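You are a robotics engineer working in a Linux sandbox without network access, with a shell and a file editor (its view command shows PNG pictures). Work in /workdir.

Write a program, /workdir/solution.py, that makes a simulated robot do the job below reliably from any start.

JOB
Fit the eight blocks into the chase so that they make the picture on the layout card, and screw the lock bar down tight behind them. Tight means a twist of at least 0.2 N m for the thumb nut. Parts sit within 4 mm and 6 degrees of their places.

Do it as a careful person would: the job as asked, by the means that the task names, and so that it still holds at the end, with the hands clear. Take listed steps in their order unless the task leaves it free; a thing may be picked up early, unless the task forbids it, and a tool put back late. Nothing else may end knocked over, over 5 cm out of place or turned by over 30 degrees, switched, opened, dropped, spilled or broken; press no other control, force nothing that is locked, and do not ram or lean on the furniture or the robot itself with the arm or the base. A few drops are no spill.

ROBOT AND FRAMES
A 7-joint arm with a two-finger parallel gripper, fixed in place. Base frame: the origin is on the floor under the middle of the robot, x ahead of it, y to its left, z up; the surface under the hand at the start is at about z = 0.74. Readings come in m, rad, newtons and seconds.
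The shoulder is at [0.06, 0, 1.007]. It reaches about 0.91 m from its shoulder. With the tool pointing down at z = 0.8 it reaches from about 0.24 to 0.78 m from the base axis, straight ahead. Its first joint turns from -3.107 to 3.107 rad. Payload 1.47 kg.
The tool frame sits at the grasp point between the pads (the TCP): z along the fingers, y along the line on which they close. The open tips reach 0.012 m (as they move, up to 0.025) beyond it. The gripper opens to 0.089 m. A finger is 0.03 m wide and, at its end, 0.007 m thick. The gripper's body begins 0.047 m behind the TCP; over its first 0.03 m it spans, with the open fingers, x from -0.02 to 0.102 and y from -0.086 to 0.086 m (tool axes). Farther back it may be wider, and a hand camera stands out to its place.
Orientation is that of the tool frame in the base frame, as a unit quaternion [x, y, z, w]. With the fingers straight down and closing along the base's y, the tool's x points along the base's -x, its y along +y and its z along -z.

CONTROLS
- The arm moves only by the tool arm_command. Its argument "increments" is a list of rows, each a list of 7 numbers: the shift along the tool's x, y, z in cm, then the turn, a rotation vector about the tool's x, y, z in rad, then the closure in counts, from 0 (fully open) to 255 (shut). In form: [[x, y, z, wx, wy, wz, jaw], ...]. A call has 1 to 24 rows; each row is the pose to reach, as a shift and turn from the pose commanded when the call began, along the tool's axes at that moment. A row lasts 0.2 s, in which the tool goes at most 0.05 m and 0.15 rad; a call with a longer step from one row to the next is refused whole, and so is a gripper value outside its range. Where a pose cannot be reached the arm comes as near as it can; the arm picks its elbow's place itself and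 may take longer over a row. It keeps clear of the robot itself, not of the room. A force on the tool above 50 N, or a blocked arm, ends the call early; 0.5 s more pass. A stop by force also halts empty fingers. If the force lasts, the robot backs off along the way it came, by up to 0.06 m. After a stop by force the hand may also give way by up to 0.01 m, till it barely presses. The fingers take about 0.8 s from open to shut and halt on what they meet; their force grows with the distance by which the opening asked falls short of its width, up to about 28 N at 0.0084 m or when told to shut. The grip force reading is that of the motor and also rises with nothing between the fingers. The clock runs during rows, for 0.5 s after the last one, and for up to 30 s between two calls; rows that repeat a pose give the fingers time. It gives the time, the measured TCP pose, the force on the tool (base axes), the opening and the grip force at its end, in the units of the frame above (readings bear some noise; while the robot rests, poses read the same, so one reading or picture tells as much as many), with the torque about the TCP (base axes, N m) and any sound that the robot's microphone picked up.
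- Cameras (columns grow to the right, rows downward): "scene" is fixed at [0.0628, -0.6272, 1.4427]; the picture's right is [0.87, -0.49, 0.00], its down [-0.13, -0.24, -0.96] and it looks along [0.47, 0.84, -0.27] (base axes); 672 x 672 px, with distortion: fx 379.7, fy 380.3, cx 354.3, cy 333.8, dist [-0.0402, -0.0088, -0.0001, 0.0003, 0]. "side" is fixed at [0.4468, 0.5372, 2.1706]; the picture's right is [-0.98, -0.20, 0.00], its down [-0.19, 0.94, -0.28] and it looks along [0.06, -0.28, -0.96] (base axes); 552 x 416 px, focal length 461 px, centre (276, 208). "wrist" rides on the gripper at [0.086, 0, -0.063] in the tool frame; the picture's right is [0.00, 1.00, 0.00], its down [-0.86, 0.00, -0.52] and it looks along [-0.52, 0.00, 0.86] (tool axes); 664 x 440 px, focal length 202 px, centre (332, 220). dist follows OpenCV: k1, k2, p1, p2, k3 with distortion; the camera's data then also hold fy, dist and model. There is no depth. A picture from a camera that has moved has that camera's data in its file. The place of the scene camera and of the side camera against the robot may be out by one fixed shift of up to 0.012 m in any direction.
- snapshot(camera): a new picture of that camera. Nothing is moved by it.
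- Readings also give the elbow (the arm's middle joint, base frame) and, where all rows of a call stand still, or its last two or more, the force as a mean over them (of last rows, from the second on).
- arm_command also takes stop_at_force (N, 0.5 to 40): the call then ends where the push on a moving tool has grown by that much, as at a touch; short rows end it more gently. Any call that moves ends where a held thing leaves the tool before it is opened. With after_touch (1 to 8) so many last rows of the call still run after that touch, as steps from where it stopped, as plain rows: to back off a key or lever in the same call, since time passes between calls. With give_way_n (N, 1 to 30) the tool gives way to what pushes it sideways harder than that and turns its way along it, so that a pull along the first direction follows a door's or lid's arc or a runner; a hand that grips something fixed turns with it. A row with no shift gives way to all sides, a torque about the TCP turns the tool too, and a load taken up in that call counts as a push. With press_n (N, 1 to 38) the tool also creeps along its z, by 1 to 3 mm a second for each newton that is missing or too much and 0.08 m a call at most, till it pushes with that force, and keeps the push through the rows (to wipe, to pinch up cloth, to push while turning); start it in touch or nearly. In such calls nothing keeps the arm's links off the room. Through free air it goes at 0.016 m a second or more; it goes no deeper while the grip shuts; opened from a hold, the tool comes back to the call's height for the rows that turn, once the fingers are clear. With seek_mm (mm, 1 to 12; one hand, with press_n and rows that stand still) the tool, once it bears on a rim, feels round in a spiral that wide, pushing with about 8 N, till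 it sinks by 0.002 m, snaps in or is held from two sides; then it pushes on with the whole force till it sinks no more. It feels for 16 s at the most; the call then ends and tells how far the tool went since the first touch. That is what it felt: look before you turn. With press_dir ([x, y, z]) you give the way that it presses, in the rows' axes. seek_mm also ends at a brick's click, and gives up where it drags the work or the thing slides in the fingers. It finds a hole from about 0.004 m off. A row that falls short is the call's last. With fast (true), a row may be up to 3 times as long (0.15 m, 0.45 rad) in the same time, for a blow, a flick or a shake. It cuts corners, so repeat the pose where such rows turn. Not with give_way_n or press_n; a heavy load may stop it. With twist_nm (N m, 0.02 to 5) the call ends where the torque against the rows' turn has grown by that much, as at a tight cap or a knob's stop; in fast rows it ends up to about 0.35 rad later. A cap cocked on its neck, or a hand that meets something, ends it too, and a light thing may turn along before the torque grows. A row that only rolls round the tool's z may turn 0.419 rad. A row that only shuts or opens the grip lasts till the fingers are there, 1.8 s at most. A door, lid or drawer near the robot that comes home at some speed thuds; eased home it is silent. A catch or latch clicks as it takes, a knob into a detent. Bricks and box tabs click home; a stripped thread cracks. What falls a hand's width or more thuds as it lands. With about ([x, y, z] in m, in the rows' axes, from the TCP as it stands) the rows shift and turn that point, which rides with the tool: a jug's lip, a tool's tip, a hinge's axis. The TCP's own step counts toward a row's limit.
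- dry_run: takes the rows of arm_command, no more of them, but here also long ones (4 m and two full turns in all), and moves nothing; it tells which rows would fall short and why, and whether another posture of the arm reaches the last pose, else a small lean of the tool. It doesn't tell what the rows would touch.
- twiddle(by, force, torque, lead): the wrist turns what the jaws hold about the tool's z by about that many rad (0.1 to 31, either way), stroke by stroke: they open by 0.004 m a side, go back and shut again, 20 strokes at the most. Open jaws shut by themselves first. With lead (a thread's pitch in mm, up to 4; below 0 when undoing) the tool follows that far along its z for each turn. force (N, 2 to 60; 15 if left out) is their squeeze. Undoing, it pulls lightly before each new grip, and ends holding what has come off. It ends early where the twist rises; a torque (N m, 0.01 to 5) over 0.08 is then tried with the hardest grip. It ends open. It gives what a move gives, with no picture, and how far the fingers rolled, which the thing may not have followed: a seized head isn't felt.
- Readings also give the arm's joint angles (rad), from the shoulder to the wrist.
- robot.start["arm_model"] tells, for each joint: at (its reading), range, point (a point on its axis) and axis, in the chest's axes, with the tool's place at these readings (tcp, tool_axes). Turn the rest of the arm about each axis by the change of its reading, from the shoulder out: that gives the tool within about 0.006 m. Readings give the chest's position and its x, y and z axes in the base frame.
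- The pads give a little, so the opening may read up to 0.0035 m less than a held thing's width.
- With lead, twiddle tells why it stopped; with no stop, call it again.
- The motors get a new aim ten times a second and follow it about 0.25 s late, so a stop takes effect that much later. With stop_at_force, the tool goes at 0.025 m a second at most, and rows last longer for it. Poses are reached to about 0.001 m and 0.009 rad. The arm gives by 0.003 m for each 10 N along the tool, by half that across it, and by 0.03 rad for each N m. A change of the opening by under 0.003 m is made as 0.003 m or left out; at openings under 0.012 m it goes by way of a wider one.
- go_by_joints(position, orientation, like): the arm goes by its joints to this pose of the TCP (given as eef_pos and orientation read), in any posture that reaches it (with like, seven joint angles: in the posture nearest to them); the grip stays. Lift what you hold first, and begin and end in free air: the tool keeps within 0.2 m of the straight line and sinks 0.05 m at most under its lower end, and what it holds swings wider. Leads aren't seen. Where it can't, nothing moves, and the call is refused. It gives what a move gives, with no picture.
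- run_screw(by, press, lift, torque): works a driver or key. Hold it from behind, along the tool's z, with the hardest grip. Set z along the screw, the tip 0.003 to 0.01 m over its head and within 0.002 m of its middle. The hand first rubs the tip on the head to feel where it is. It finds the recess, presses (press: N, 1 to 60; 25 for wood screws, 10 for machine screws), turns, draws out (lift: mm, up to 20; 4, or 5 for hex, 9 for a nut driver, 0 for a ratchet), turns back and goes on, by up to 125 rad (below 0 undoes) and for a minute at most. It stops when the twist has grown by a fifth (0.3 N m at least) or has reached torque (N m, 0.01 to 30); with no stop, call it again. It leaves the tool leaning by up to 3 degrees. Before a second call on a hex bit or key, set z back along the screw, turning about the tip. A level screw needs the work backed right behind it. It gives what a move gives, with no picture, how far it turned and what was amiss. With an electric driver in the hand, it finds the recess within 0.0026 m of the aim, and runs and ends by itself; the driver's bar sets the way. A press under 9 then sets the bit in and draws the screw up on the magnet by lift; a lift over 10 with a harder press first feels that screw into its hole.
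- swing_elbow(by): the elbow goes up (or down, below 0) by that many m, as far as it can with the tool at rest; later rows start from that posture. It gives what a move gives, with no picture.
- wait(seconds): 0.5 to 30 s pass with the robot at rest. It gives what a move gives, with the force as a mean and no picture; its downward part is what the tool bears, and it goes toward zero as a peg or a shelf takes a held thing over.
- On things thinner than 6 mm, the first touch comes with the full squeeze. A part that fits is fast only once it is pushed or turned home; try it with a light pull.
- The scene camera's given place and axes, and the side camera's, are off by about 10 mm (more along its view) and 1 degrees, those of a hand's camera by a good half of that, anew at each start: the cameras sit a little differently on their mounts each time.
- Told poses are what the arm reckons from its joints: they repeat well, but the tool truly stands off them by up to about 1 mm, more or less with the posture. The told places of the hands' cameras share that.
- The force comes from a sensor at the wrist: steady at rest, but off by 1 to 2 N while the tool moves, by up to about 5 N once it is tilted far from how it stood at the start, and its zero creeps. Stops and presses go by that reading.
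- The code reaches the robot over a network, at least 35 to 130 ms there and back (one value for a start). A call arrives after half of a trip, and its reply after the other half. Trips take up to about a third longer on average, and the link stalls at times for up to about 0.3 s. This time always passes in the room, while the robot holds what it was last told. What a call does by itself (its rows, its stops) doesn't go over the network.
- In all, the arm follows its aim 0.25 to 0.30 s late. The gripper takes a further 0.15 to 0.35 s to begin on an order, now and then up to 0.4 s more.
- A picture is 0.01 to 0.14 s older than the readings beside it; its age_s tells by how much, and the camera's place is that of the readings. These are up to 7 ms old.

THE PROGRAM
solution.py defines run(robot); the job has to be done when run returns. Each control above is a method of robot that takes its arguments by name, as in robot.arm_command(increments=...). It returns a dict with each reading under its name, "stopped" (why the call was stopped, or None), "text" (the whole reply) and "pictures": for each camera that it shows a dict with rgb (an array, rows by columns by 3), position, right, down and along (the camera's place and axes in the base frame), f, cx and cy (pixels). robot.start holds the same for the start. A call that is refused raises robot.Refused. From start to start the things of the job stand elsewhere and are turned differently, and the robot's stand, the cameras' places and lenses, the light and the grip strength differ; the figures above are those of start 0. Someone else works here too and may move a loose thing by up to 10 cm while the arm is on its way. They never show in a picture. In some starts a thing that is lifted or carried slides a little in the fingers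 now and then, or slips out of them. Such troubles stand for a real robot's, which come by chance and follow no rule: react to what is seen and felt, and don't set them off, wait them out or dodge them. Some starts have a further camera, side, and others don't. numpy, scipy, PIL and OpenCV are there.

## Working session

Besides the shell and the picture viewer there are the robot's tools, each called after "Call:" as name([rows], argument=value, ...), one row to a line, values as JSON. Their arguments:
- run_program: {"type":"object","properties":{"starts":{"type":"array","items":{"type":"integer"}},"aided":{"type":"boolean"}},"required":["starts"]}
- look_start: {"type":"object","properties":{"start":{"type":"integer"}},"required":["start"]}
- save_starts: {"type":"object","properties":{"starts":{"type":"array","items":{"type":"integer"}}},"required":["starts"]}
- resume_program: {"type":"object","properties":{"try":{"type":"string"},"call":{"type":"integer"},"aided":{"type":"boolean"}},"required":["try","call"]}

Start 0 reads:
clock: 0.0
eef_pos: [0.4259, 0.3223, 1.0604]
orientation: [-0.001, 1.0, 0.0, 0.0]
force: [0.0, 0.0, 0.0]
moment: [0.0, 0.0, 0.0]
finger_gap: 0.0887
gripper_force: 0.1
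joint angles: [0.686, 0.028, 0.037, 1.74, 0.0, 1.374, -2.421]
elbow: [0.106, 0.04, 1.2979]
chest position: [0.0002, -0.0001, 1.0071]
chest axes: [[1.0, -0.0001, 0.0], [0.0001, 1.0, 0.0], [0.0, 0.0, 1.0]]
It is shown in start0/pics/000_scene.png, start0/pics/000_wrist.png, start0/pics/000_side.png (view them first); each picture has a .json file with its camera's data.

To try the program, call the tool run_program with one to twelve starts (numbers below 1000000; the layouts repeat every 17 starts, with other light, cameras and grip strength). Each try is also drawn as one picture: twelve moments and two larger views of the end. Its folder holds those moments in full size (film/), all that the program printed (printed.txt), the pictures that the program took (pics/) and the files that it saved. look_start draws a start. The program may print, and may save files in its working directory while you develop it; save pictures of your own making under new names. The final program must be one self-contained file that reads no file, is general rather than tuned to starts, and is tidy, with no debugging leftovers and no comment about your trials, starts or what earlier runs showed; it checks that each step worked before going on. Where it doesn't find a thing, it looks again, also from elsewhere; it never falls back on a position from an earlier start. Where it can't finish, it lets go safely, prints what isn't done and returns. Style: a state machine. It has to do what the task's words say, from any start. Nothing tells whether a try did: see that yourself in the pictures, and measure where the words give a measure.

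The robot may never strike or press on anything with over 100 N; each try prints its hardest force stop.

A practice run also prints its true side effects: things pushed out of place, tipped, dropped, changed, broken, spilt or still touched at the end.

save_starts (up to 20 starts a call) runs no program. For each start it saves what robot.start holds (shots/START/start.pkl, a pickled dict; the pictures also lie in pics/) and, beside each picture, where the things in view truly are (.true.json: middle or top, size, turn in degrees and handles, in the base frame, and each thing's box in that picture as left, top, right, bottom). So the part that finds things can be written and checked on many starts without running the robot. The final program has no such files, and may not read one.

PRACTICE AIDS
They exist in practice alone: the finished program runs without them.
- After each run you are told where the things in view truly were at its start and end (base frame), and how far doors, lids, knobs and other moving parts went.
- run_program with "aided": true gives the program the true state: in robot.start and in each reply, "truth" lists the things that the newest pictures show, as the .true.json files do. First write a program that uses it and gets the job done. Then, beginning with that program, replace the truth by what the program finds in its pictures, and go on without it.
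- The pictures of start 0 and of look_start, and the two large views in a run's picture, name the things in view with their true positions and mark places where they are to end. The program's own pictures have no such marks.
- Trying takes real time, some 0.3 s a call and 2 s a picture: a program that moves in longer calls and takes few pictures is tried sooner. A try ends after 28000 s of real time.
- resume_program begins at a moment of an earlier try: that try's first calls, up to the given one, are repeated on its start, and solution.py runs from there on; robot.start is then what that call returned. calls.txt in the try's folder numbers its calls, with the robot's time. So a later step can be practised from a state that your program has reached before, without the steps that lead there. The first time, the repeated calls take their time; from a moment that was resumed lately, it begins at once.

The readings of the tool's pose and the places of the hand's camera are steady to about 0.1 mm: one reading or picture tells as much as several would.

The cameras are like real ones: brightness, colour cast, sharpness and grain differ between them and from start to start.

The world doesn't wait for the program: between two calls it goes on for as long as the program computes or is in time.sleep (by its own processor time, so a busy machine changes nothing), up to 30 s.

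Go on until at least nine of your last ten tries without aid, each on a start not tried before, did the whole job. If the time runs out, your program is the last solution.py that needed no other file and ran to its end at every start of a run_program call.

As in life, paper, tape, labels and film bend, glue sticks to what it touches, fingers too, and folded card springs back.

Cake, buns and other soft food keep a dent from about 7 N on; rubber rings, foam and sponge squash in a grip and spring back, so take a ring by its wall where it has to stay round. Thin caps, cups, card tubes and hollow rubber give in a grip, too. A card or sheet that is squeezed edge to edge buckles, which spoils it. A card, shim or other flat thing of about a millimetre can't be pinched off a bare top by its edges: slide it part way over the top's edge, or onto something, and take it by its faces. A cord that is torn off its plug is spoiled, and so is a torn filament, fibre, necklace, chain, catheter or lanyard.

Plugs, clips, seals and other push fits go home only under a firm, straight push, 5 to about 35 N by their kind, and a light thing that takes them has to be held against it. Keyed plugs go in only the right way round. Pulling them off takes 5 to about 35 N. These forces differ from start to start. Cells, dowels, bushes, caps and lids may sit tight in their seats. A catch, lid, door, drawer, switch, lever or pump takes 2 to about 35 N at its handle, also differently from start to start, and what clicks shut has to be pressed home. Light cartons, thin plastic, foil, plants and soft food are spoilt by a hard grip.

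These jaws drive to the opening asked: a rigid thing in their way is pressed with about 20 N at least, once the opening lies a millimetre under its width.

```bash
cd /workdir; ls -laR . | head -50; for f in start0/pics/*.json; do echo $f; cat $f; echo; done; nproc; free -g; python3 -V; pip list 2>/dev/null | head -50
```

```text
.:
total 16
drwxr-xr-x  4 agent agent 4096 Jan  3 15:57 .
drwxr-xr-x 22 root  root  4096 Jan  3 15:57 ..
drwxr-xr-x  2 agent agent 4096 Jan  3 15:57 pics
drwxr-xr-x  3 agent agent 4096 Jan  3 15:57 start0

./pics:
total 8
drwxr-xr-x 2 agent agent 4096 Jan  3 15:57 .
drwxr-xr-x 4 agent agent 4096 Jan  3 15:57 ..

./start0:
total 12
drwxr-xr-x 3 agent agent 4096 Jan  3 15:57 .
drwxr-xr-x 4 agent agent 4096 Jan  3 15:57 ..
drwxr-xr-x 2 agent agent 4096 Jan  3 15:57 pics

./start0/pics:
total 1464
drwxr-xr-x 2 agent agent   4096 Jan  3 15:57 .
drwxr-xr-x 3 agent agent   4096 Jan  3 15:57 ..
-rw-r--r-- 1 agent agent    279 Jan  1  1970 000_scene.json
-rw-r--r-- 1 agent agent 655600 Jan  1  1970 000_scene.png
-rw-r--r-- 1 agent agent    198 Jan  1  1970 000_side.json
-rw-r--r-- 1 agent agent 394824 Jan  1  1970 000_side.png
-rw-r--r-- 1 agent agent    195 Jan  1  1970 000_wrist.json
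-rw-r--r-- 1 agent agent 420842 Jan  1  1970 000_wrist.png
start0/pics/000_scene.json
{"position": [0.0628, -0.6272, 1.4427], "right": [0.8724, -0.4888, 0.0], "down": [-0.1321, -0.2358, -0.9628], "along": [0.4707, 0.8399, -0.2703], "f": 379.7, "cx": 354.3, "cy": 333.8, "fy": 380.3, "dist": [-0.0402, -0.0088, -0.0001, 0.0003, 0], "model": "radial", "age_s": 0.067}
start0/pics/000_side.json
{"position": [0.4468, 0.5372, 2.1706], "right": [-0.9794, -0.2018, 0.0], "down": [-0.1937, 0.9397, -0.2818], "along": [0.0569, -0.276, -0.9595], "f": 461.3, "cx": 276.0, "cy": 208.0, "age_s": 0.072}
start0/pics/000_wrist.json
{"position": [0.3395, 0.3219, 1.1239], "right": [-0.0013, 1.0, 0.0011], "down": [0.8558, 0.0006, 0.5172], "along": [0.5172, 0.0016, -0.8558], "f": 202.2, "cx": 332.0, "cy": 220.0, "age_s": 0.051}
2
               total        used        free      shared  buff/cache   available
Mem:               3           0           3           0           0           3
Swap:              0           0           0
Python 3.13.15
```

View /workdir/start0/pics/000_scene.png

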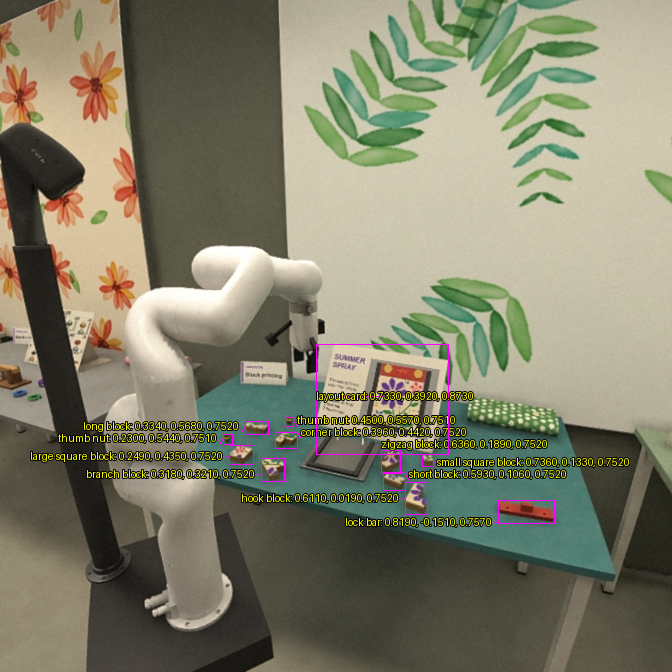

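View /workdir/start0/pics/000_wrist.png

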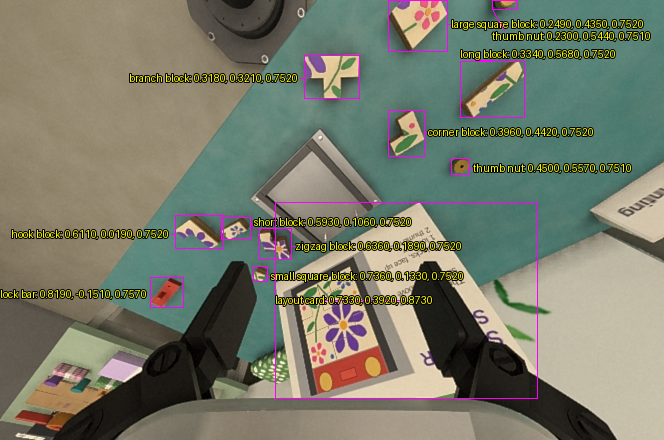

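View /workdir/start0/pics/000_side.png

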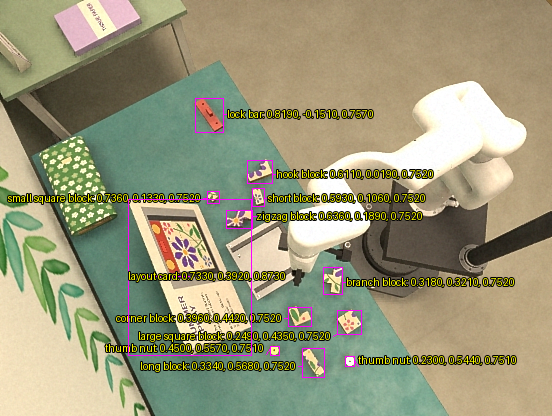

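Call:
save_starts(starts=[0,1,2,3,4,5,6,7,8,9,10,11,12,13,14,15,16])

```text
shots/0: start.pkl, pics/000_scene.true.json, pics/000_wrist.true.json, pics/000_side.true.json
shots/1: start.pkl, pics/000_scene.true.json, pics/000_wrist.true.json, pics/000_side.true.json
shots/2: start.pkl, pics/000_scene.true.json, pics/000_wrist.true.json, pics/000_side.true.json
shots/3: start.pkl, pics/000_scene.true.json, pics/000_wrist.true.json, pics/000_side.true.json
shots/4: start.pkl, pics/000_scene.true.json, pics/000_wrist.true.json, pics/000_side.true.json
shots/5: start.pkl, pics/000_scene.true.json, pics/000_wrist.true.json, pics/000_side.true.json
shots/6: start.pkl, pics/000_scene.true.json, pics/000_wrist.true.json, pics/000_side.true.json
shots/7: start.pkl, pics/000_scene.true.json, pics/000_wrist.true.json, pics/000_side.true.json
shots/8: start.pkl, pics/000_scene.true.json, pics/000_wrist.true.json, pics/000_side.true.json
shots/9: start.pkl, pics/000_scene.true.json, pics/000_wrist.true.json, pics/000_side.true.json
shots/10: start.pkl, pics/000_scene.true.json, pics/000_wrist.true.json, pics/000_side.true.json
shots/11: start.pkl, pics/000_scene.true.json, pics/000_wrist.true.json, pics/000_side.true.json
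shots/12: start.pkl, pics/000_scene.true.json, pics/000_wrist.true.json, pics/000_side.true.json
shots/13: start.pkl, pics/000_scene.true.json, pics/000_wrist.true.json, pics/000_side.true.json
shots/14: start.pkl, pics/000_scene.true.json, pics/000_wrist.true.json, pics/000_side.true.json
shots/15: start.pkl, pics/000_scene.true.json, pics/000_wrist.true.json, pics/000_side.true.json
shots/16: start.pkl, pics/000_scene.true.json, pics/000_wrist.true.json, pics/000_side.true.json
```

```bash
cd /workdir; ls -R shots/0; for f in shots/0/pics/*.true.json; do echo $f; cat $f; echo; done; python3 -c "
import pickle
s=pickle.load(open('shots/0/start.pkl','rb'))
for k,v in s.items():
    if k=='pictures':
        for c,p in v.items(): print(c,{a:(b if a!='rgb' else b.shape) for a,b in p.items()})
    else: print(k,v)
"; python3 -c "import numpy,scipy,cv2,PIL;print(numpy.__version__,scipy.__version__,cv2.__version__,PIL.__version__)"
```

```text
shots/0:
pics
start.pkl

shots/0/pics:
000_scene.json
000_scene.png
000_scene.true.json
000_side.json
000_side.png
000_side.true.json
000_wrist.json
000_wrist.png
000_wrist.true.json
shots/0/pics/000_scene.true.json
{"time_s": 0.0, "things": [{"name": "hook block", "centre": [0.611, 0.019, 0.752], "size": [0.078, 0.052, 0.024], "yaw": 33.0, "tilt": 0, "foot_top_z": [0.74, 0.763], "box": [405, 482, 427, 514]}, {"name": "large square block", "centre": [0.249, 0.435, 0.752], "size": [0.052, 0.052, 0.024], "yaw": 43.0, "tilt": 0, "foot_top_z": [0.74, 0.763], "box": [229, 445, 253, 464]}, {"name": "zigzag block", "centre": [0.636, 0.189, 0.752], "size": [0.078, 0.052, 0.024], "yaw": 7.0, "tilt": 0, "foot_top_z": [0.74, 0.763], "box": [381, 450, 400, 473]}, {"name": "branch block", "centre": [0.318, 0.321, 0.752], "size": [0.078, 0.052, 0.024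], "yaw": 92.0, "tilt": 0, "foot_top_z": [0.74, 0.763], "box": [261, 458, 284, 481]}, {"name": "long block", "centre": [0.334, 0.568, 0.752], "size": [0.078, 0.026, 0.024], "yaw": 135.0, "tilt": 0, "foot_top_z": [0.74, 0.763], "box": [245, 421, 268, 434]}, {"name": "corner block", "centre": [0.396, 0.442, 0.752], "size": [0.052, 0.052, 0.024], "yaw": 124.0, "tilt": 0, "foot_top_z": [0.74, 0.763], "box": [275, 432, 297, 448]}, {"name": "short block", "centre": [0.593, 0.106, 0.752], "size": [0.052, 0.026, 0.024], "yaw": -62.0, "tilt": 0, "foot_top_z": [0.74, 0.763], "box": [383, 472, 405, 490]}, {"name": "small square block", "centre": [0.736, 0.133, 0.752], "size": [0.026, 0.026, 0.024], "yaw": -120.0, "tilt": 0, "foot_top_z": [0.74, 0.763], "box": [422, 454, 433, 466]}, {"name": "lock bar", "centre": [0.819, -0.151, 0.757], "size": [0.128, 0.034, 0.034], "yaw": 135.0, "tilt": 0, "foot_top_z": [0.74, 0.774], "box": [498, 500, 554, 523]}, {"name": "thumb nut", "centre": [0.45, 0.557, 0.751], "size": [0.026, 0.026, 0.023], "yaw": 94.0, "tilt": 0, "foot_top_z": [0.74, 0.763], "box": [285, 417, 293, 426]}, {"name": "thumb nut", "centre": [0.23, 0.544, 0.751], "size": [0.026, 0.026, 0.023], "yaw": 162.0, "tilt": 0, "foot_top_z": [0.74, 0.763], "box": [223, 434, 232, 444]}, {"name": "layout card", "centre": [0.733, 0.392, 0.873], "size": [0.42, 0.193, 0.265], "yaw": -54.0, "tilt": 0, "foot_top_z": [0.74, 1.005], "box": [316, 344, 448, 454]}]}
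shots/0/pics/000_side.true.json
{"time_s": 0.0, "things": [{"name": "hook block", "centre": [0.611, 0.019, 0.752], "size": [0.078, 0.052, 0.024], "yaw": 33.0, "tilt": 0, "foot_top_z": [0.74, 0.763], "box": [247, 160, 272, 183]}, {"name": "large square block", "centre": [0.249, 0.435, 0.752], "size": [0.052, 0.052, 0.024], "yaw": 43.0, "tilt": 0, "foot_top_z": [0.74, 0.763], "box": [337, 310, 361, 334]}, {"name": "zigzag block", "centre": [0.636, 0.189, 0.752], "size": [0.078, 0.052, 0.024], "yaw": 7.0, "tilt": 0, "foot_top_z": [0.74, 0.763], "box": [226, 210, 252, 228]}, {"name": "branch block", "centre": [0.318, 0.321, 0.752], "size": [0.078, 0.052, 0.024], "yaw": 92.0, "tilt": 0, "foot_top_z": [0.74, 0.763], "box": [323, 267, 342, 294]}, {"name": "long block", "centre": [0.334, 0.568, 0.752], "size": [0.078, 0.026, 0.024], "yaw": 135.0, "tilt": 0, "foot_top_z": [0.74, 0.763], "box": [302, 348, 324, 377]}, {"name": "corner block", "centre": [0.396, 0.442, 0.752], "size": [0.052, 0.052, 0.024], "yaw": 124.0, "tilt": 0, "foot_top_z": [0.74, 0.763], "box": [288, 307, 311, 326]}, {"name": "short block", "centre": [0.593, 0.106, 0.752], "size": [0.052, 0.026, 0.024], "yaw": -62.0, "tilt": 0, "foot_top_z": [0.74, 0.763], "box": [252, 188, 264, 206]}, {"name": "small square block", "centre": [0.736, 0.133, 0.752], "size": [0.026, 0.026, 0.024], "yaw": -120.0, "tilt": 0, "foot_top_z": [0.74, 0.763], "box": [207, 191, 219, 203]}, {"name": "lock bar", "centre": [0.819, -0.151, 0.757], "size": [0.128, 0.034, 0.034], "yaw": 135.0, "tilt": 0, "foot_top_z": [0.74, 0.774], "box": [195, 98, 223, 132]}, {"name": "thumb nut", "centre": [0.45, 0.557, 0.751], "size": [0.026, 0.026, 0.023], "yaw": 94.0, "tilt": 0, "foot_top_z": [0.74, 0.763], "box": [270, 346, 279, 355]}, {"name": "thumb nut",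 "centre": [0.23, 0.544, 0.751], "size": [0.026, 0.026, 0.023], "yaw": 162.0, "tilt": 0, "foot_top_z": [0.74, 0.763], "box": [345, 356, 354, 366]}, {"name": "layout card", "centre": [0.733, 0.392, 0.873], "size": [0.42, 0.193, 0.265], "yaw": -54.0, "tilt": 0, "foot_top_z": [0.74, 1.005], "box": [128, 199, 251, 355]}]}
shots/0/pics/000_wrist.true.json
{"time_s": 0.0, "things": [{"name": "hook block", "centre": [0.611, 0.019, 0.752], "size": [0.078, 0.052, 0.024], "yaw": 33.0, "tilt": 0, "foot_top_z": [0.74, 0.763], "box": [175, 215, 223, 248]}, {"name": "large square block", "centre": [0.249, 0.435, 0.752], "size": [0.052, 0.052, 0.024], "yaw": 43.0, "tilt": 0, "foot_top_z": [0.74, 0.763], "box": [388, 0, 447, 51]}, {"name": "zigzag block", "centre": [0.636, 0.189, 0.752], "size": [0.078, 0.052, 0.024], "yaw": 7.0, "tilt": 0, "foot_top_z": [0.74, 0.763], "box": [259, 228, 291, 259]}, {"name": "branch block", "centre": [0.318, 0.321, 0.752], "size": [0.078, 0.052, 0.024], "yaw": 92.0, "tilt": 0, "foot_top_z": [0.74, 0.763], "box": [304, 55, 359, 98]}, {"name": "long block", "centre": [0.334, 0.568, 0.752], "size": [0.078, 0.026, 0.024], "yaw": 135.0, "tilt": 0, "foot_top_z": [0.74, 0.763], "box": [460, 61, 524, 117]}, {"name": "corner block", "centre": [0.396, 0.442, 0.752], "size": [0.052, 0.052, 0.024], "yaw": 124.0, "tilt": 0, "foot_top_z": [0.74, 0.763], "box": [388, 110, 424, 156]}, {"name": "short block", "centre": [0.593, 0.106, 0.752], "size": [0.052, 0.026, 0.024], "yaw": -62.0, "tilt": 0, "foot_top_z": [0.74, 0.763], "box": [221, 217, 250, 239]}, {"name": "small square block", "centre": [0.736, 0.133, 0.752], "size": [0.026, 0.026, 0.024], "yaw": -120.0, "tilt": 0, "foot_top_z": [0.74, 0.763], "box": [253, 266, 267, 281]}, {"name": "lock bar", "centre": [0.819, -0.151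, 0.757], "size": [0.128, 0.034, 0.034], "yaw": 135.0, "tilt": 0, "foot_top_z": [0.74, 0.774], "box": [150, 277, 183, 307]}, {"name": "thumb nut", "centre": [0.45, 0.557, 0.751], "size": [0.026, 0.026, 0.023], "yaw": 94.0, "tilt": 0, "foot_top_z": [0.74, 0.763], "box": [451, 158, 469, 174]}, {"name": "thumb nut", "centre": [0.23, 0.544, 0.751], "size": [0.026, 0.026, 0.023], "yaw": 162.0, "tilt": 0, "foot_top_z": [0.74, 0.763], "box": [492, 0, 517, 9]}, {"name": "layout card", "centre": [0.733, 0.392, 0.873], "size": [0.42, 0.193, 0.265], "yaw": -54.0, "tilt": 0, "foot_top_z": [0.74, 1.005], "box": [275, 202, 537, 398]}]}
stopped None
text clock: 0.0
eef_pos: [0.4259, 0.3223, 1.0604]
orientation: [-0.001, 1.0, 0.0, 0.0]
force: [0.0, 0.0, 0.0]
moment: [0.0, 0.0, 0.0]
finger_gap: 0.0887
gripper_force: 0.1
joint angles: [0.686, 0.028, 0.037, 1.74, 0.0, 1.374, -2.421]
elbow: [0.106, 0.04, 1.2979]
chest position: [0.0002, -0.0001, 1.0071]
chest axes: [[1.0, -0.0001, 0.0], [0.0001, 1.0, 0.0], [0.0, 0.0, 1.0]]
clock 0.0
eef_pos [0.4259, 0.3223, 1.0604]
orientation [-0.001, 1.0, 0.0, 0.0]
force [0.0, 0.0, 0.0]
moment [0.0, 0.0, 0.0]
finger_gap 0.0887
gripper_force 0.1
joint angles [0.686, 0.028, 0.037, 1.74, 0.0, 1.374, -2.421]
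elbow [0.106, 0.04, 1.2979]
chest position [0.0002, -0.0001, 1.0071]
chest axes [[1.0, -0.0001, 0.0], [0.0001, 1.0, 0.0], [0.0, 0.0, 1.0]]
scene {'position': array([ 0.0628, -0.6272,  1.4427]), 'right': array([ 0.8724, -0.4888,  0.    ]), 'down': array([-0.1321, -0.2358, -0.9628]), 'along': array([ 0.4707,  0.8399, -0.2703]), 'f': 379.7, 'cx': 354.3, 'cy': 333.8, 'fy': 380.3, 'dist': array([-0.0402, -0.0088, -0.0001,  0.0003,  0.    ]), 'model': 'radial', 'age_s': 0.067, 'rgb': (672, 672, 3)}
wrist {'position': array([0.3395, 0.3219, 1.1239]), 'right': array([-0.0013,  1.    ,  0.0011]), 'down': array([8.558e-01, 6.000e-04, 5.172e-01]), 'along': array([ 0.5172,  0.0016, -0.8558]), 'f': 202.2, 'cx': 332.0, 'cy': 220.0, 'age_s': 0.051, 'rgb': (440, 664, 3)}
side {'position': array([0.4468, 0.5372, 2.1706]), 'right': array([-0.9794, -0.2018,  0.    ]), 'down': array([-0.1937,  0.9397, -0.2818]), 'along': array([ 0.0569, -0.276 , -0.9595]), 'f': 461.3, 'cx': 276.0, 'cy': 208.0, 'age_s': 0.072, 'rgb': (416, 552, 3)}
arm_model {'at': [0.68661, 0.02775, 0.03595, 1.74079, -0.00035, 1.37375, -2.42042], 'range': [[-3.05433, 3.05433], [-2.02458, 2.05949], [-3.05433, 3.05433], [-0.05236, 3.15905], [-3.05433, 3.05433], [-1.65806, 3.10669], [-3.05433, 3.05433]], 'point': [[0.06, 0.0, 0.0], [0.06, 0.0, 0.0], [0.0663, 0.0051, 0.2929], [0.1056, 0.0399, 0.2914], [0.369, 0.272, 0.3002], [0.369, 0.272, 0.3002], [0.4259, 0.3223, 0.2031]], 'axis': [[0.0, 0.0, 1.0], [-0.6339, 0.7734, 0.0], [0.0214, 0.0176, 0.9996], [-0.6614, 0.7501, 0.001], [0.7353, 0.6486, -0.1963], [-0.6614, 0.75, 0.0006], [-0.0008, 0.0001, -1.0]], 'slides': [False, False, False, False, False, False, False], 'tcp': [0.4258, 0.3223, 0.0533], 'tool_axes': [[-1.0, -0.0015, 0.0008], [-0.0015, 1.0, 0.0001], [-0.0008, 0.0001, -1.0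]]}
2.3.5 1.16.1 4.12.0 12.3.0
```

```bash
cd /workdir; mkdir -p dev view; cat > dev/mont.py <<'E'
import pickle,cv2,numpy as np,json
for cam in ['wrist','side','scene']:
    ims=[]
    for i in range(17):
        s=pickle.load(open(f'shots/{i}/start.pkl','rb'))
        p=s['pictures'][cam]
        im=np.ascontiguousarray(p['rgb'][:,:,::-1])
        if cam=='wrist': print(i,s['eef_pos'],s['orientation'],s['joint angles'],s['chest position'],im.shape,p['f'],p.get('dist'))
        im=cv2.resize(im,(664,440) if cam!='scene' else (500,500))
        cv2.putText(im,str(i),(5,25),0,1,(0,0,255),2)
        ims.append(im)
    ims.append(ims[0]*0)
    for k in range(2):
        cv2.imwrite(f'view/m_{cam}{k}.png',np.vstack([np.hstack(ims[k*9+r*3:k*9+r*3+3]) for r in range(3)]))
for i in range(17):
    d={}
    for cam in ['wrist','side','scene']:
        for t in json.load(open(f'shots/{i}/pics/000_{cam}.true.json'))['things']:
            d[(t['name'],tuple(t['centre']))]=t
    print(i)
    print('  '+'; '.join(f"{t['name'].replace(' block','')} {t['centre']} {t['size'] if 'card' in t['name'] or 'bar' in t['name'] or 'hook' in t['name'] else ''} {t['yaw']:.0f}" for k,t in sorted(d.items())))
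E
python3 dev/mont.py
```

```text
0 [0.4259, 0.3223, 1.0604] [-0.001, 1.0, 0.0, 0.0] [0.686, 0.028, 0.037, 1.74, 0.0, 1.374, -2.421] [0.0002, -0.0001, 1.0071] (440, 664, 3) 202.2 None
1 [0.4645, 0.2069, 1.0759] [0.0, 1.0, 0.0, 0.0] [0.471, -0.084, 0.002, 1.822, 0.0, 1.403, -2.669] [0.0001, 0.0001, 1.0071] (440, 664, 3) 202.2 None
2 [0.4115, 0.0964, 1.0664] [0.001, 1.0, 0.0, 0.0] [1.431, -0.681, -0.834, 2.108, -0.485, 1.534, -2.4] [-0.0001, 0.0002, 1.0071] (440, 664, 3) 202.2 None
3 [0.4609, 0.0396, 1.0192] [0.0, 1.0, 0.0, 0.0] [1.562, -0.791, -1.087, 2.101, -0.682, 1.499, -2.45] [0.0, 0.0001, 1.007] (440, 664, 3) 202.2 None
4 [0.4789, -0.0445, 1.0781] [0.001, 1.0, -0.002, 0.0] [1.428, -0.698, -1.091, 1.888, -0.611, 1.613, -2.716] [-0.0, 0.0001, 1.0071] (440, 664, 3) 202.2 None
5 [0.4491, -0.2892, 1.002] [0.0, 1.0, 0.0, 0.001] [-0.576, 0.028, -0.065, 1.906, 0.003, 1.206, 2.501] [-0.0, 0.0001, 1.0071] (440, 664, 3) 202.2 None
6 [0.1029, 0.3758, 1.0662] [0.0, 1.0, 0.0, 0.0] [1.452, -0.34, 0.005, 2.1, 0.002, 1.384, -1.684] [0.0001, -0.0, 1.0072] (440, 664, 3) 202.2 None
7 [0.4323, -0.1345, 1.0902] [0.0, 1.0, 0.0, 0.0] [-0.717, -0.295, 0.311, 1.974, 0.089, 1.449, 2.712] [0.0001, -0.0001, 1.0071] (440, 664, 3) 202.2 None
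8 [0.4018, 0.2266, 1.0367] [0.0, 1.0, 0.0, 0.0] [0.901, -0.243, -0.281, 2.084, -0.07, 1.292, -2.494] [-0.0002, -0.0001, 1.007] (440, 664, 3) 202.2 None
9 [0.3301, 0.3816, 1.0445] [0.0, 1.0, -0.001, 0.0] [0.934, -0.04, 0.019, 1.864, 0.0, 1.319, -2.187] [-0.0001, 0.0001, 1.007] (440, 664, 3) 202.2 None
10 [0.4604, 0.0857, 1.0564] [-0.001, 1.0, 0.0, 0.0] [1.571, -0.613, -1.037, 2.002, -0.52, 1.496, -2.473] [0.0001, 0.0001, 1.0068] (440, 664, 3) 202.2 None
11 [0.4147, -0.0326, 1.0224] [0.001, 1.0, 0.0, 0.001] [1.285, -0.941, -0.942, 2.227, -0.714, 1.588, -2.552] [0.0, -0.0, 1.007] (440, 664, 3) 202.2 None
12 [0.4359, -0.1567, 1.0411] [-0.001, 1.0, 0.0, 0.0] [-1.848, -0.737, 1.07, 2.039, 0.63, 1.525, 2.192] [-0.0, -0.0001, 1.0071] (440, 664, 3) 202.2 None
13 [0.4515, 0.0467, 1.0267] [0.0, 1.0, 0.0, 0.0] [1.492, -0.735, -1.031, 2.119, -0.614, 1.477, -2.477] [-0.0, 0.0, 1.0069] (440, 664, 3) 202.2 None
14 [0.4507, 0.0896, 1.0791] [0.0, 1.0, 0.0, 0.0] [1.553, -0.613, -0.981, 1.963, -0.497, 1.553, -2.463] [-0.0, 0.0001, 1.007] (440, 664, 3) 202.2 None
15 [0.4137, 0.3393, 1.063] [-0.003, 1.0, 0.0, 0.002] [0.735, 0.033, 0.031, 1.726, -0.003, 1.379, -2.381] [-0.0, 0.0002, 1.0068] (440, 664, 3) 202.2 None
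16 [0.4107, 0.3037, 1.047] [0.0, 1.0, 0.001, 0.0] [0.71, -0.054, 0.002, 1.873, 0.002, 1.321, -2.429] [0.0001, -0.0, 1.0071] (440, 664, 3) 202.2 None
0
  branch [0.318, 0.321, 0.752]  92; corner [0.396, 0.442, 0.752]  124; hook [0.611, 0.019, 0.752] [0.078, 0.052, 0.024] 33; large square [0.249, 0.435, 0.752]  43; layout card [0.733, 0.392, 0.873] [0.42, 0.193, 0.265] -54; lock bar [0.819, -0.151, 0.757] [0.128, 0.034, 0.034] 135; long [0.334, 0.568, 0.752]  135; short [0.593, 0.106, 0.752]  -62; small square [0.736, 0.133, 0.752]  -120; thumb nut [0.23, 0.544, 0.751]  162; thumb nut [0.45, 0.557, 0.751]  94; zigzag [0.636, 0.189, 0.752]  7
1
  branch [0.29, 0.179, 0.752]  -107; corner [0.425, 0.246, 0.752]  12; hook [0.398, -0.296, 0.752] [0.078, 0.052, 0.024] 63; large square [0.311, 0.391, 0.752]  50; layout card [0.75, 0.082, 0.873] [0.42, 0.193, 0.265] -106; lock bar [0.53, -0.41, 0.757] [0.128, 0.034, 0.034] 139; long [0.431, 0.35, 0.752]  -164; short [0.407, -0.167, 0.752]  172; small square [0.592, -0.233, 0.752]  138; thumb nut [0.354, 0.487, 0.751]  145; thumb nut [0.532, 0.48, 0.751]  77; zigzag [0.509, -0.122, 0.752]  -30
2
  branch [0.244, 0.365, 0.752]  -46; corner [0.335, 0.489, 0.752]  168; hook [0.574, 0.033, 0.752] [0.078, 0.052, 0.024] -149; large square [0.131, 0.481, 0.752]  44; lock bar [0.733, 0.069, 0.757] [0.128, 0.034, 0.034] 124; long [0.268, 0.563, 0.752]  8; short [0.496, 0.126, 0.752]  -153; small square [0.668, 0.15, 0.752]  52; thumb nut [0.348, 0.393, 0.751]  13; thumb nut [0.357, 0.6, 0.751]  -168; zigzag [0.599, 0.227, 0.752]  162
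3
  branch [0.162, 0.419, 0.752]  -126; corner [0.106, 0.479, 0.752]  111; hook [0.458, 0.152, 0.752] [0.078, 0.052, 0.024] 10; large square [-0.031, 0.513, 0.752]  64; lock bar [0.674, 0.109, 0.757] [0.128, 0.034, 0.034] 174; long [0.084, 0.586, 0.752]  -86; short [0.298, 0.209, 0.752]  -135; small square [0.357, 0.189, 0.752]  3; thumb nut [-0.006, 0.627, 0.751]  1; thumb nut [0.17, 0.664, 0.751]  139; zigzag [0.482, 0.41, 0.752]  24
4
  branch [0.333, 0.322, 0.752]  -66; corner [0.414, 0.464, 0.752]  -176; hook [0.597, 0.047, 0.752] [0.078, 0.052, 0.024] 59; large square [0.227, 0.489, 0.752]  -143; lock bar [0.698, -0.015, 0.757] [0.128, 0.034, 0.034] 56; long [0.342, 0.533, 0.752]  40; short [0.483, 0.149, 0.752]  177; small square [0.548, 0.183, 0.752]  11; thumb nut [0.179, 0.674, 0.751]  -132; thumb nut [0.303, 0.626, 0.751]  -23; zigzag [0.704, 0.29, 0.752]  63
5
  branch [0.474, 0.262, 0.752]  -86; corner [0.68, 0.292, 0.752]  120; hook [0.547, -0.234, 0.752] [0.078, 0.052, 0.024] 63; large square [0.424, 0.438, 0.752]  25; lock bar [0.669, -0.319, 0.757] [0.128, 0.034, 0.034] 37; long [0.627, 0.417, 0.752]  164; short [0.477, -0.031, 0.752]  169; small square [0.629, -0.145, 0.752]  -177; thumb nut [0.361, 0.42, 0.751]  -98; thumb nut [0.553, 0.601, 0.751]  136; zigzag [0.672, -0.008, 0.752]  43
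6
  branch [0.205, 0.434, 0.752]  -29; corner [0.348, 0.473, 0.752]  156; hook [0.567, 0.07, 0.752] [0.078, 0.052, 0.024] 89; large square [0.16, 0.534, 0.752]  51; lock bar [0.704, -0.015, 0.757] [0.128, 0.034, 0.034] 106; long [0.311, 0.629, 0.752]  134; short [0.423, 0.137, 0.752]  134; small square [0.648, 0.137, 0.752]  64; thumb nut [0.197, 0.629, 0.751]  51; thumb nut [0.24, 0.774, 0.751]  172; zigzag [0.531, 0.27, 0.752]  46
7
  branch [0.349, 0.043, 0.752]  -71; corner [0.488, -0.043, 0.752]  -71; hook [0.294, -0.481, 0.752] [0.078, 0.052, 0.024] 46; large square [0.414, 0.144, 0.752]  -27; lock bar [0.348, -0.608, 0.757] [0.128, 0.034, 0.034] 9; long [0.514, 0.052, 0.752]  152; short [0.376, -0.36, 0.752]  152; small square [0.408, -0.435, 0.752]  -51; thumb nut [0.575, -0.173, 0.751]  42; thumb nut [0.589, 0.335, 0.751]  60; zigzag [0.532, -0.379, 0.752]  -37
8
  branch [0.382, 0.367, 0.752]  -155; corner [0.567, 0.446, 0.752]  128; hook [0.643, -0.048, 0.752] [0.078, 0.052, 0.024] 16; large square [0.257, 0.404, 0.752]  118; lock bar [0.76, -0.112, 0.757] [0.128, 0.034, 0.034] 105; long [0.466, 0.426, 0.752]  -156; short [0.65, 0.12, 0.752]  9; small square [0.718, 0.034, 0.752]  128; thumb nut [0.654, 0.429, 0.751]  27; thumb nut [0.666, 0.33, 0.751]  52; zigzag [0.736, 0.16, 0.752]  55
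9
  branch [0.295, 0.417, 0.752]  -74; corner [0.378, 0.555, 0.752]  145; hook [0.636, 0.074, 0.752] [0.078, 0.052, 0.024] 20; large square [0.171, 0.435, 0.752]  148; lock bar [0.851, 0.071, 0.757] [0.128, 0.034, 0.034] -103; long [0.263, 0.61, 0.752]  -103; short [0.453, 0.17, 0.752]  -164; small square [0.672, 0.191, 0.752]  81; thumb nut [0.401, 0.713, 0.751]  8; thumb nut [0.461, 0.556, 0.751]  33; zigzag [0.631, 0.328, 0.752]  39
10
  branch [0.302, 0.187, 0.752]  -105; corner [0.48, 0.207, 0.752]  77; hook [0.389, -0.254, 0.752] [0.078, 0.052, 0.024] 126; large square [0.25, 0.27, 0.752]  17; layout card [0.743, 0.075, 0.873] [0.42, 0.193, 0.265] -88; lock bar [0.552, -0.337, 0.757] [0.128, 0.034, 0.034] 15; long [0.498, 0.301, 0.752]  -157; short [0.311, -0.119, 0.752]  173; small square [0.483, -0.201, 0.752]  62; thumb nut [0.436, 0.435, 0.751]  94; thumb nut [0.622, 0.329, 0.751]  87; zigzag [0.547, -0.13, 0.752]  34
11
  branch [0.335, 0.269, 0.752]  -67; corner [0.533, 0.353, 0.752]  114; hook [0.427, -0.164, 0.752] [0.078, 0.052, 0.024] 168; large square [0.391, 0.429, 0.752]  -3; lock bar [0.604, -0.338, 0.757] [0.128, 0.034, 0.034] -152; long [0.491, 0.441, 0.752]  57; short [0.519, -0.023, 0.752]  25; small square [0.599, -0.164, 0.752]  24; thumb nut [0.304, 0.378, 0.751]  -103; thumb nut [0.367, 0.083, 0.751]  28; zigzag [0.654, 0.003, 0.752]  -24
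12
  branch [0.247, 0.289, 0.752]  -55; corner [0.329, 0.376, 0.752]  134; hook [0.579, -0.031, 0.752] [0.078, 0.052, 0.024] -49; large square [0.199, 0.398, 0.752]  58; lock bar [0.674, -0.188, 0.757] [0.128, 0.034, 0.034] -154; long [0.324, 0.47, 0.752]  -146; short [0.533, 0.092, 0.752]  -133; small square [0.693, 0.113, 0.752]  -149; thumb nut [0.385, 0.154, 0.751]  35; thumb nut [0.481, 0.358, 0.751]  -16; zigzag [0.647, 0.195, 0.752]  57
13
  branch [0.227, 0.453, 0.752]  170; corner [0.338, 0.7, 0.752]  128; hook [0.542, 0.182, 0.752] [0.078, 0.052, 0.024] -125; large square [0.082, 0.551, 0.752]  27; lock bar [0.681, 0.163, 0.757] [0.128, 0.034, 0.034] 17; long [0.197, 0.696, 0.752]  -61; short [0.428, 0.295, 0.752]  -167; small square [0.611, 0.311, 0.752]  27; thumb nut [0.023, 0.733, 0.751]  -169; thumb nut [0.275, 0.751, 0.751]  -122; zigzag [0.523, 0.428, 0.752]  31
14
  branch [0.3, 0.391, 0.752]  -75; corner [0.398, 0.424, 0.752]  161; hook [0.573, 0.023, 0.752] [0.078, 0.052, 0.024] 128; large square [0.245, 0.479, 0.752]  165; lock bar [0.708, 0.02, 0.757] [0.128, 0.034, 0.034] 37; long [0.456, 0.555, 0.752]  -113; short [0.408, 0.147, 0.752]  -109; small square [0.716, 0.234, 0.752]  -1; thumb nut [0.28, 0.676, 0.751]  136; thumb nut [0.525, 0.489, 0.751]  110; zigzag [0.639, 0.172, 0.752]  99
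15
  branch [0.147, 0.378, 0.752]  -65; corner [0.26, 0.5, 0.752]  -81; hook [0.526, 0.086, 0.752] [0.078, 0.052, 0.024] 110; large square [0.068, 0.478, 0.752]  36; layout card [0.542, 0.561, 0.873] [0.42, 0.193, 0.265] -28; lock bar [0.733, 0.213, 0.757] [0.128, 0.034, 0.034] 55; long [0.222, 0.609, 0.752]  -138; short [0.419, 0.193, 0.752]  -120; small square [0.542, 0.206, 0.752]  49; thumb nut [-0.027, 0.57, 0.751]  144; thumb nut [0.241, 0.302, 0.751]  -46; zigzag [0.538, 0.307, 0.752]  -142
16
  branch [0.187, 0.369, 0.752]  -2; corner [0.278, 0.449, 0.752]  -58; hook [0.526, 0.082, 0.752] [0.078, 0.052, 0.024] 120; large square [0.12, 0.481, 0.752]  56; layout card [0.508, 0.509, 0.873] [0.42, 0.193, 0.265] -38; lock bar [0.778, 0.115, 0.757] [0.128, 0.034, 0.034] 159; long [0.138, 0.591, 0.752]  -101; short [0.439, 0.196, 0.752]  -115; small square [0.466, 0.139, 0.752]  68; thumb nut [0.005, 0.715, 0.751]  -119; thumb nut [0.23, 0.645, 0.751]  -119; zigzag [0.525, 0.245, 0.752]  86
```

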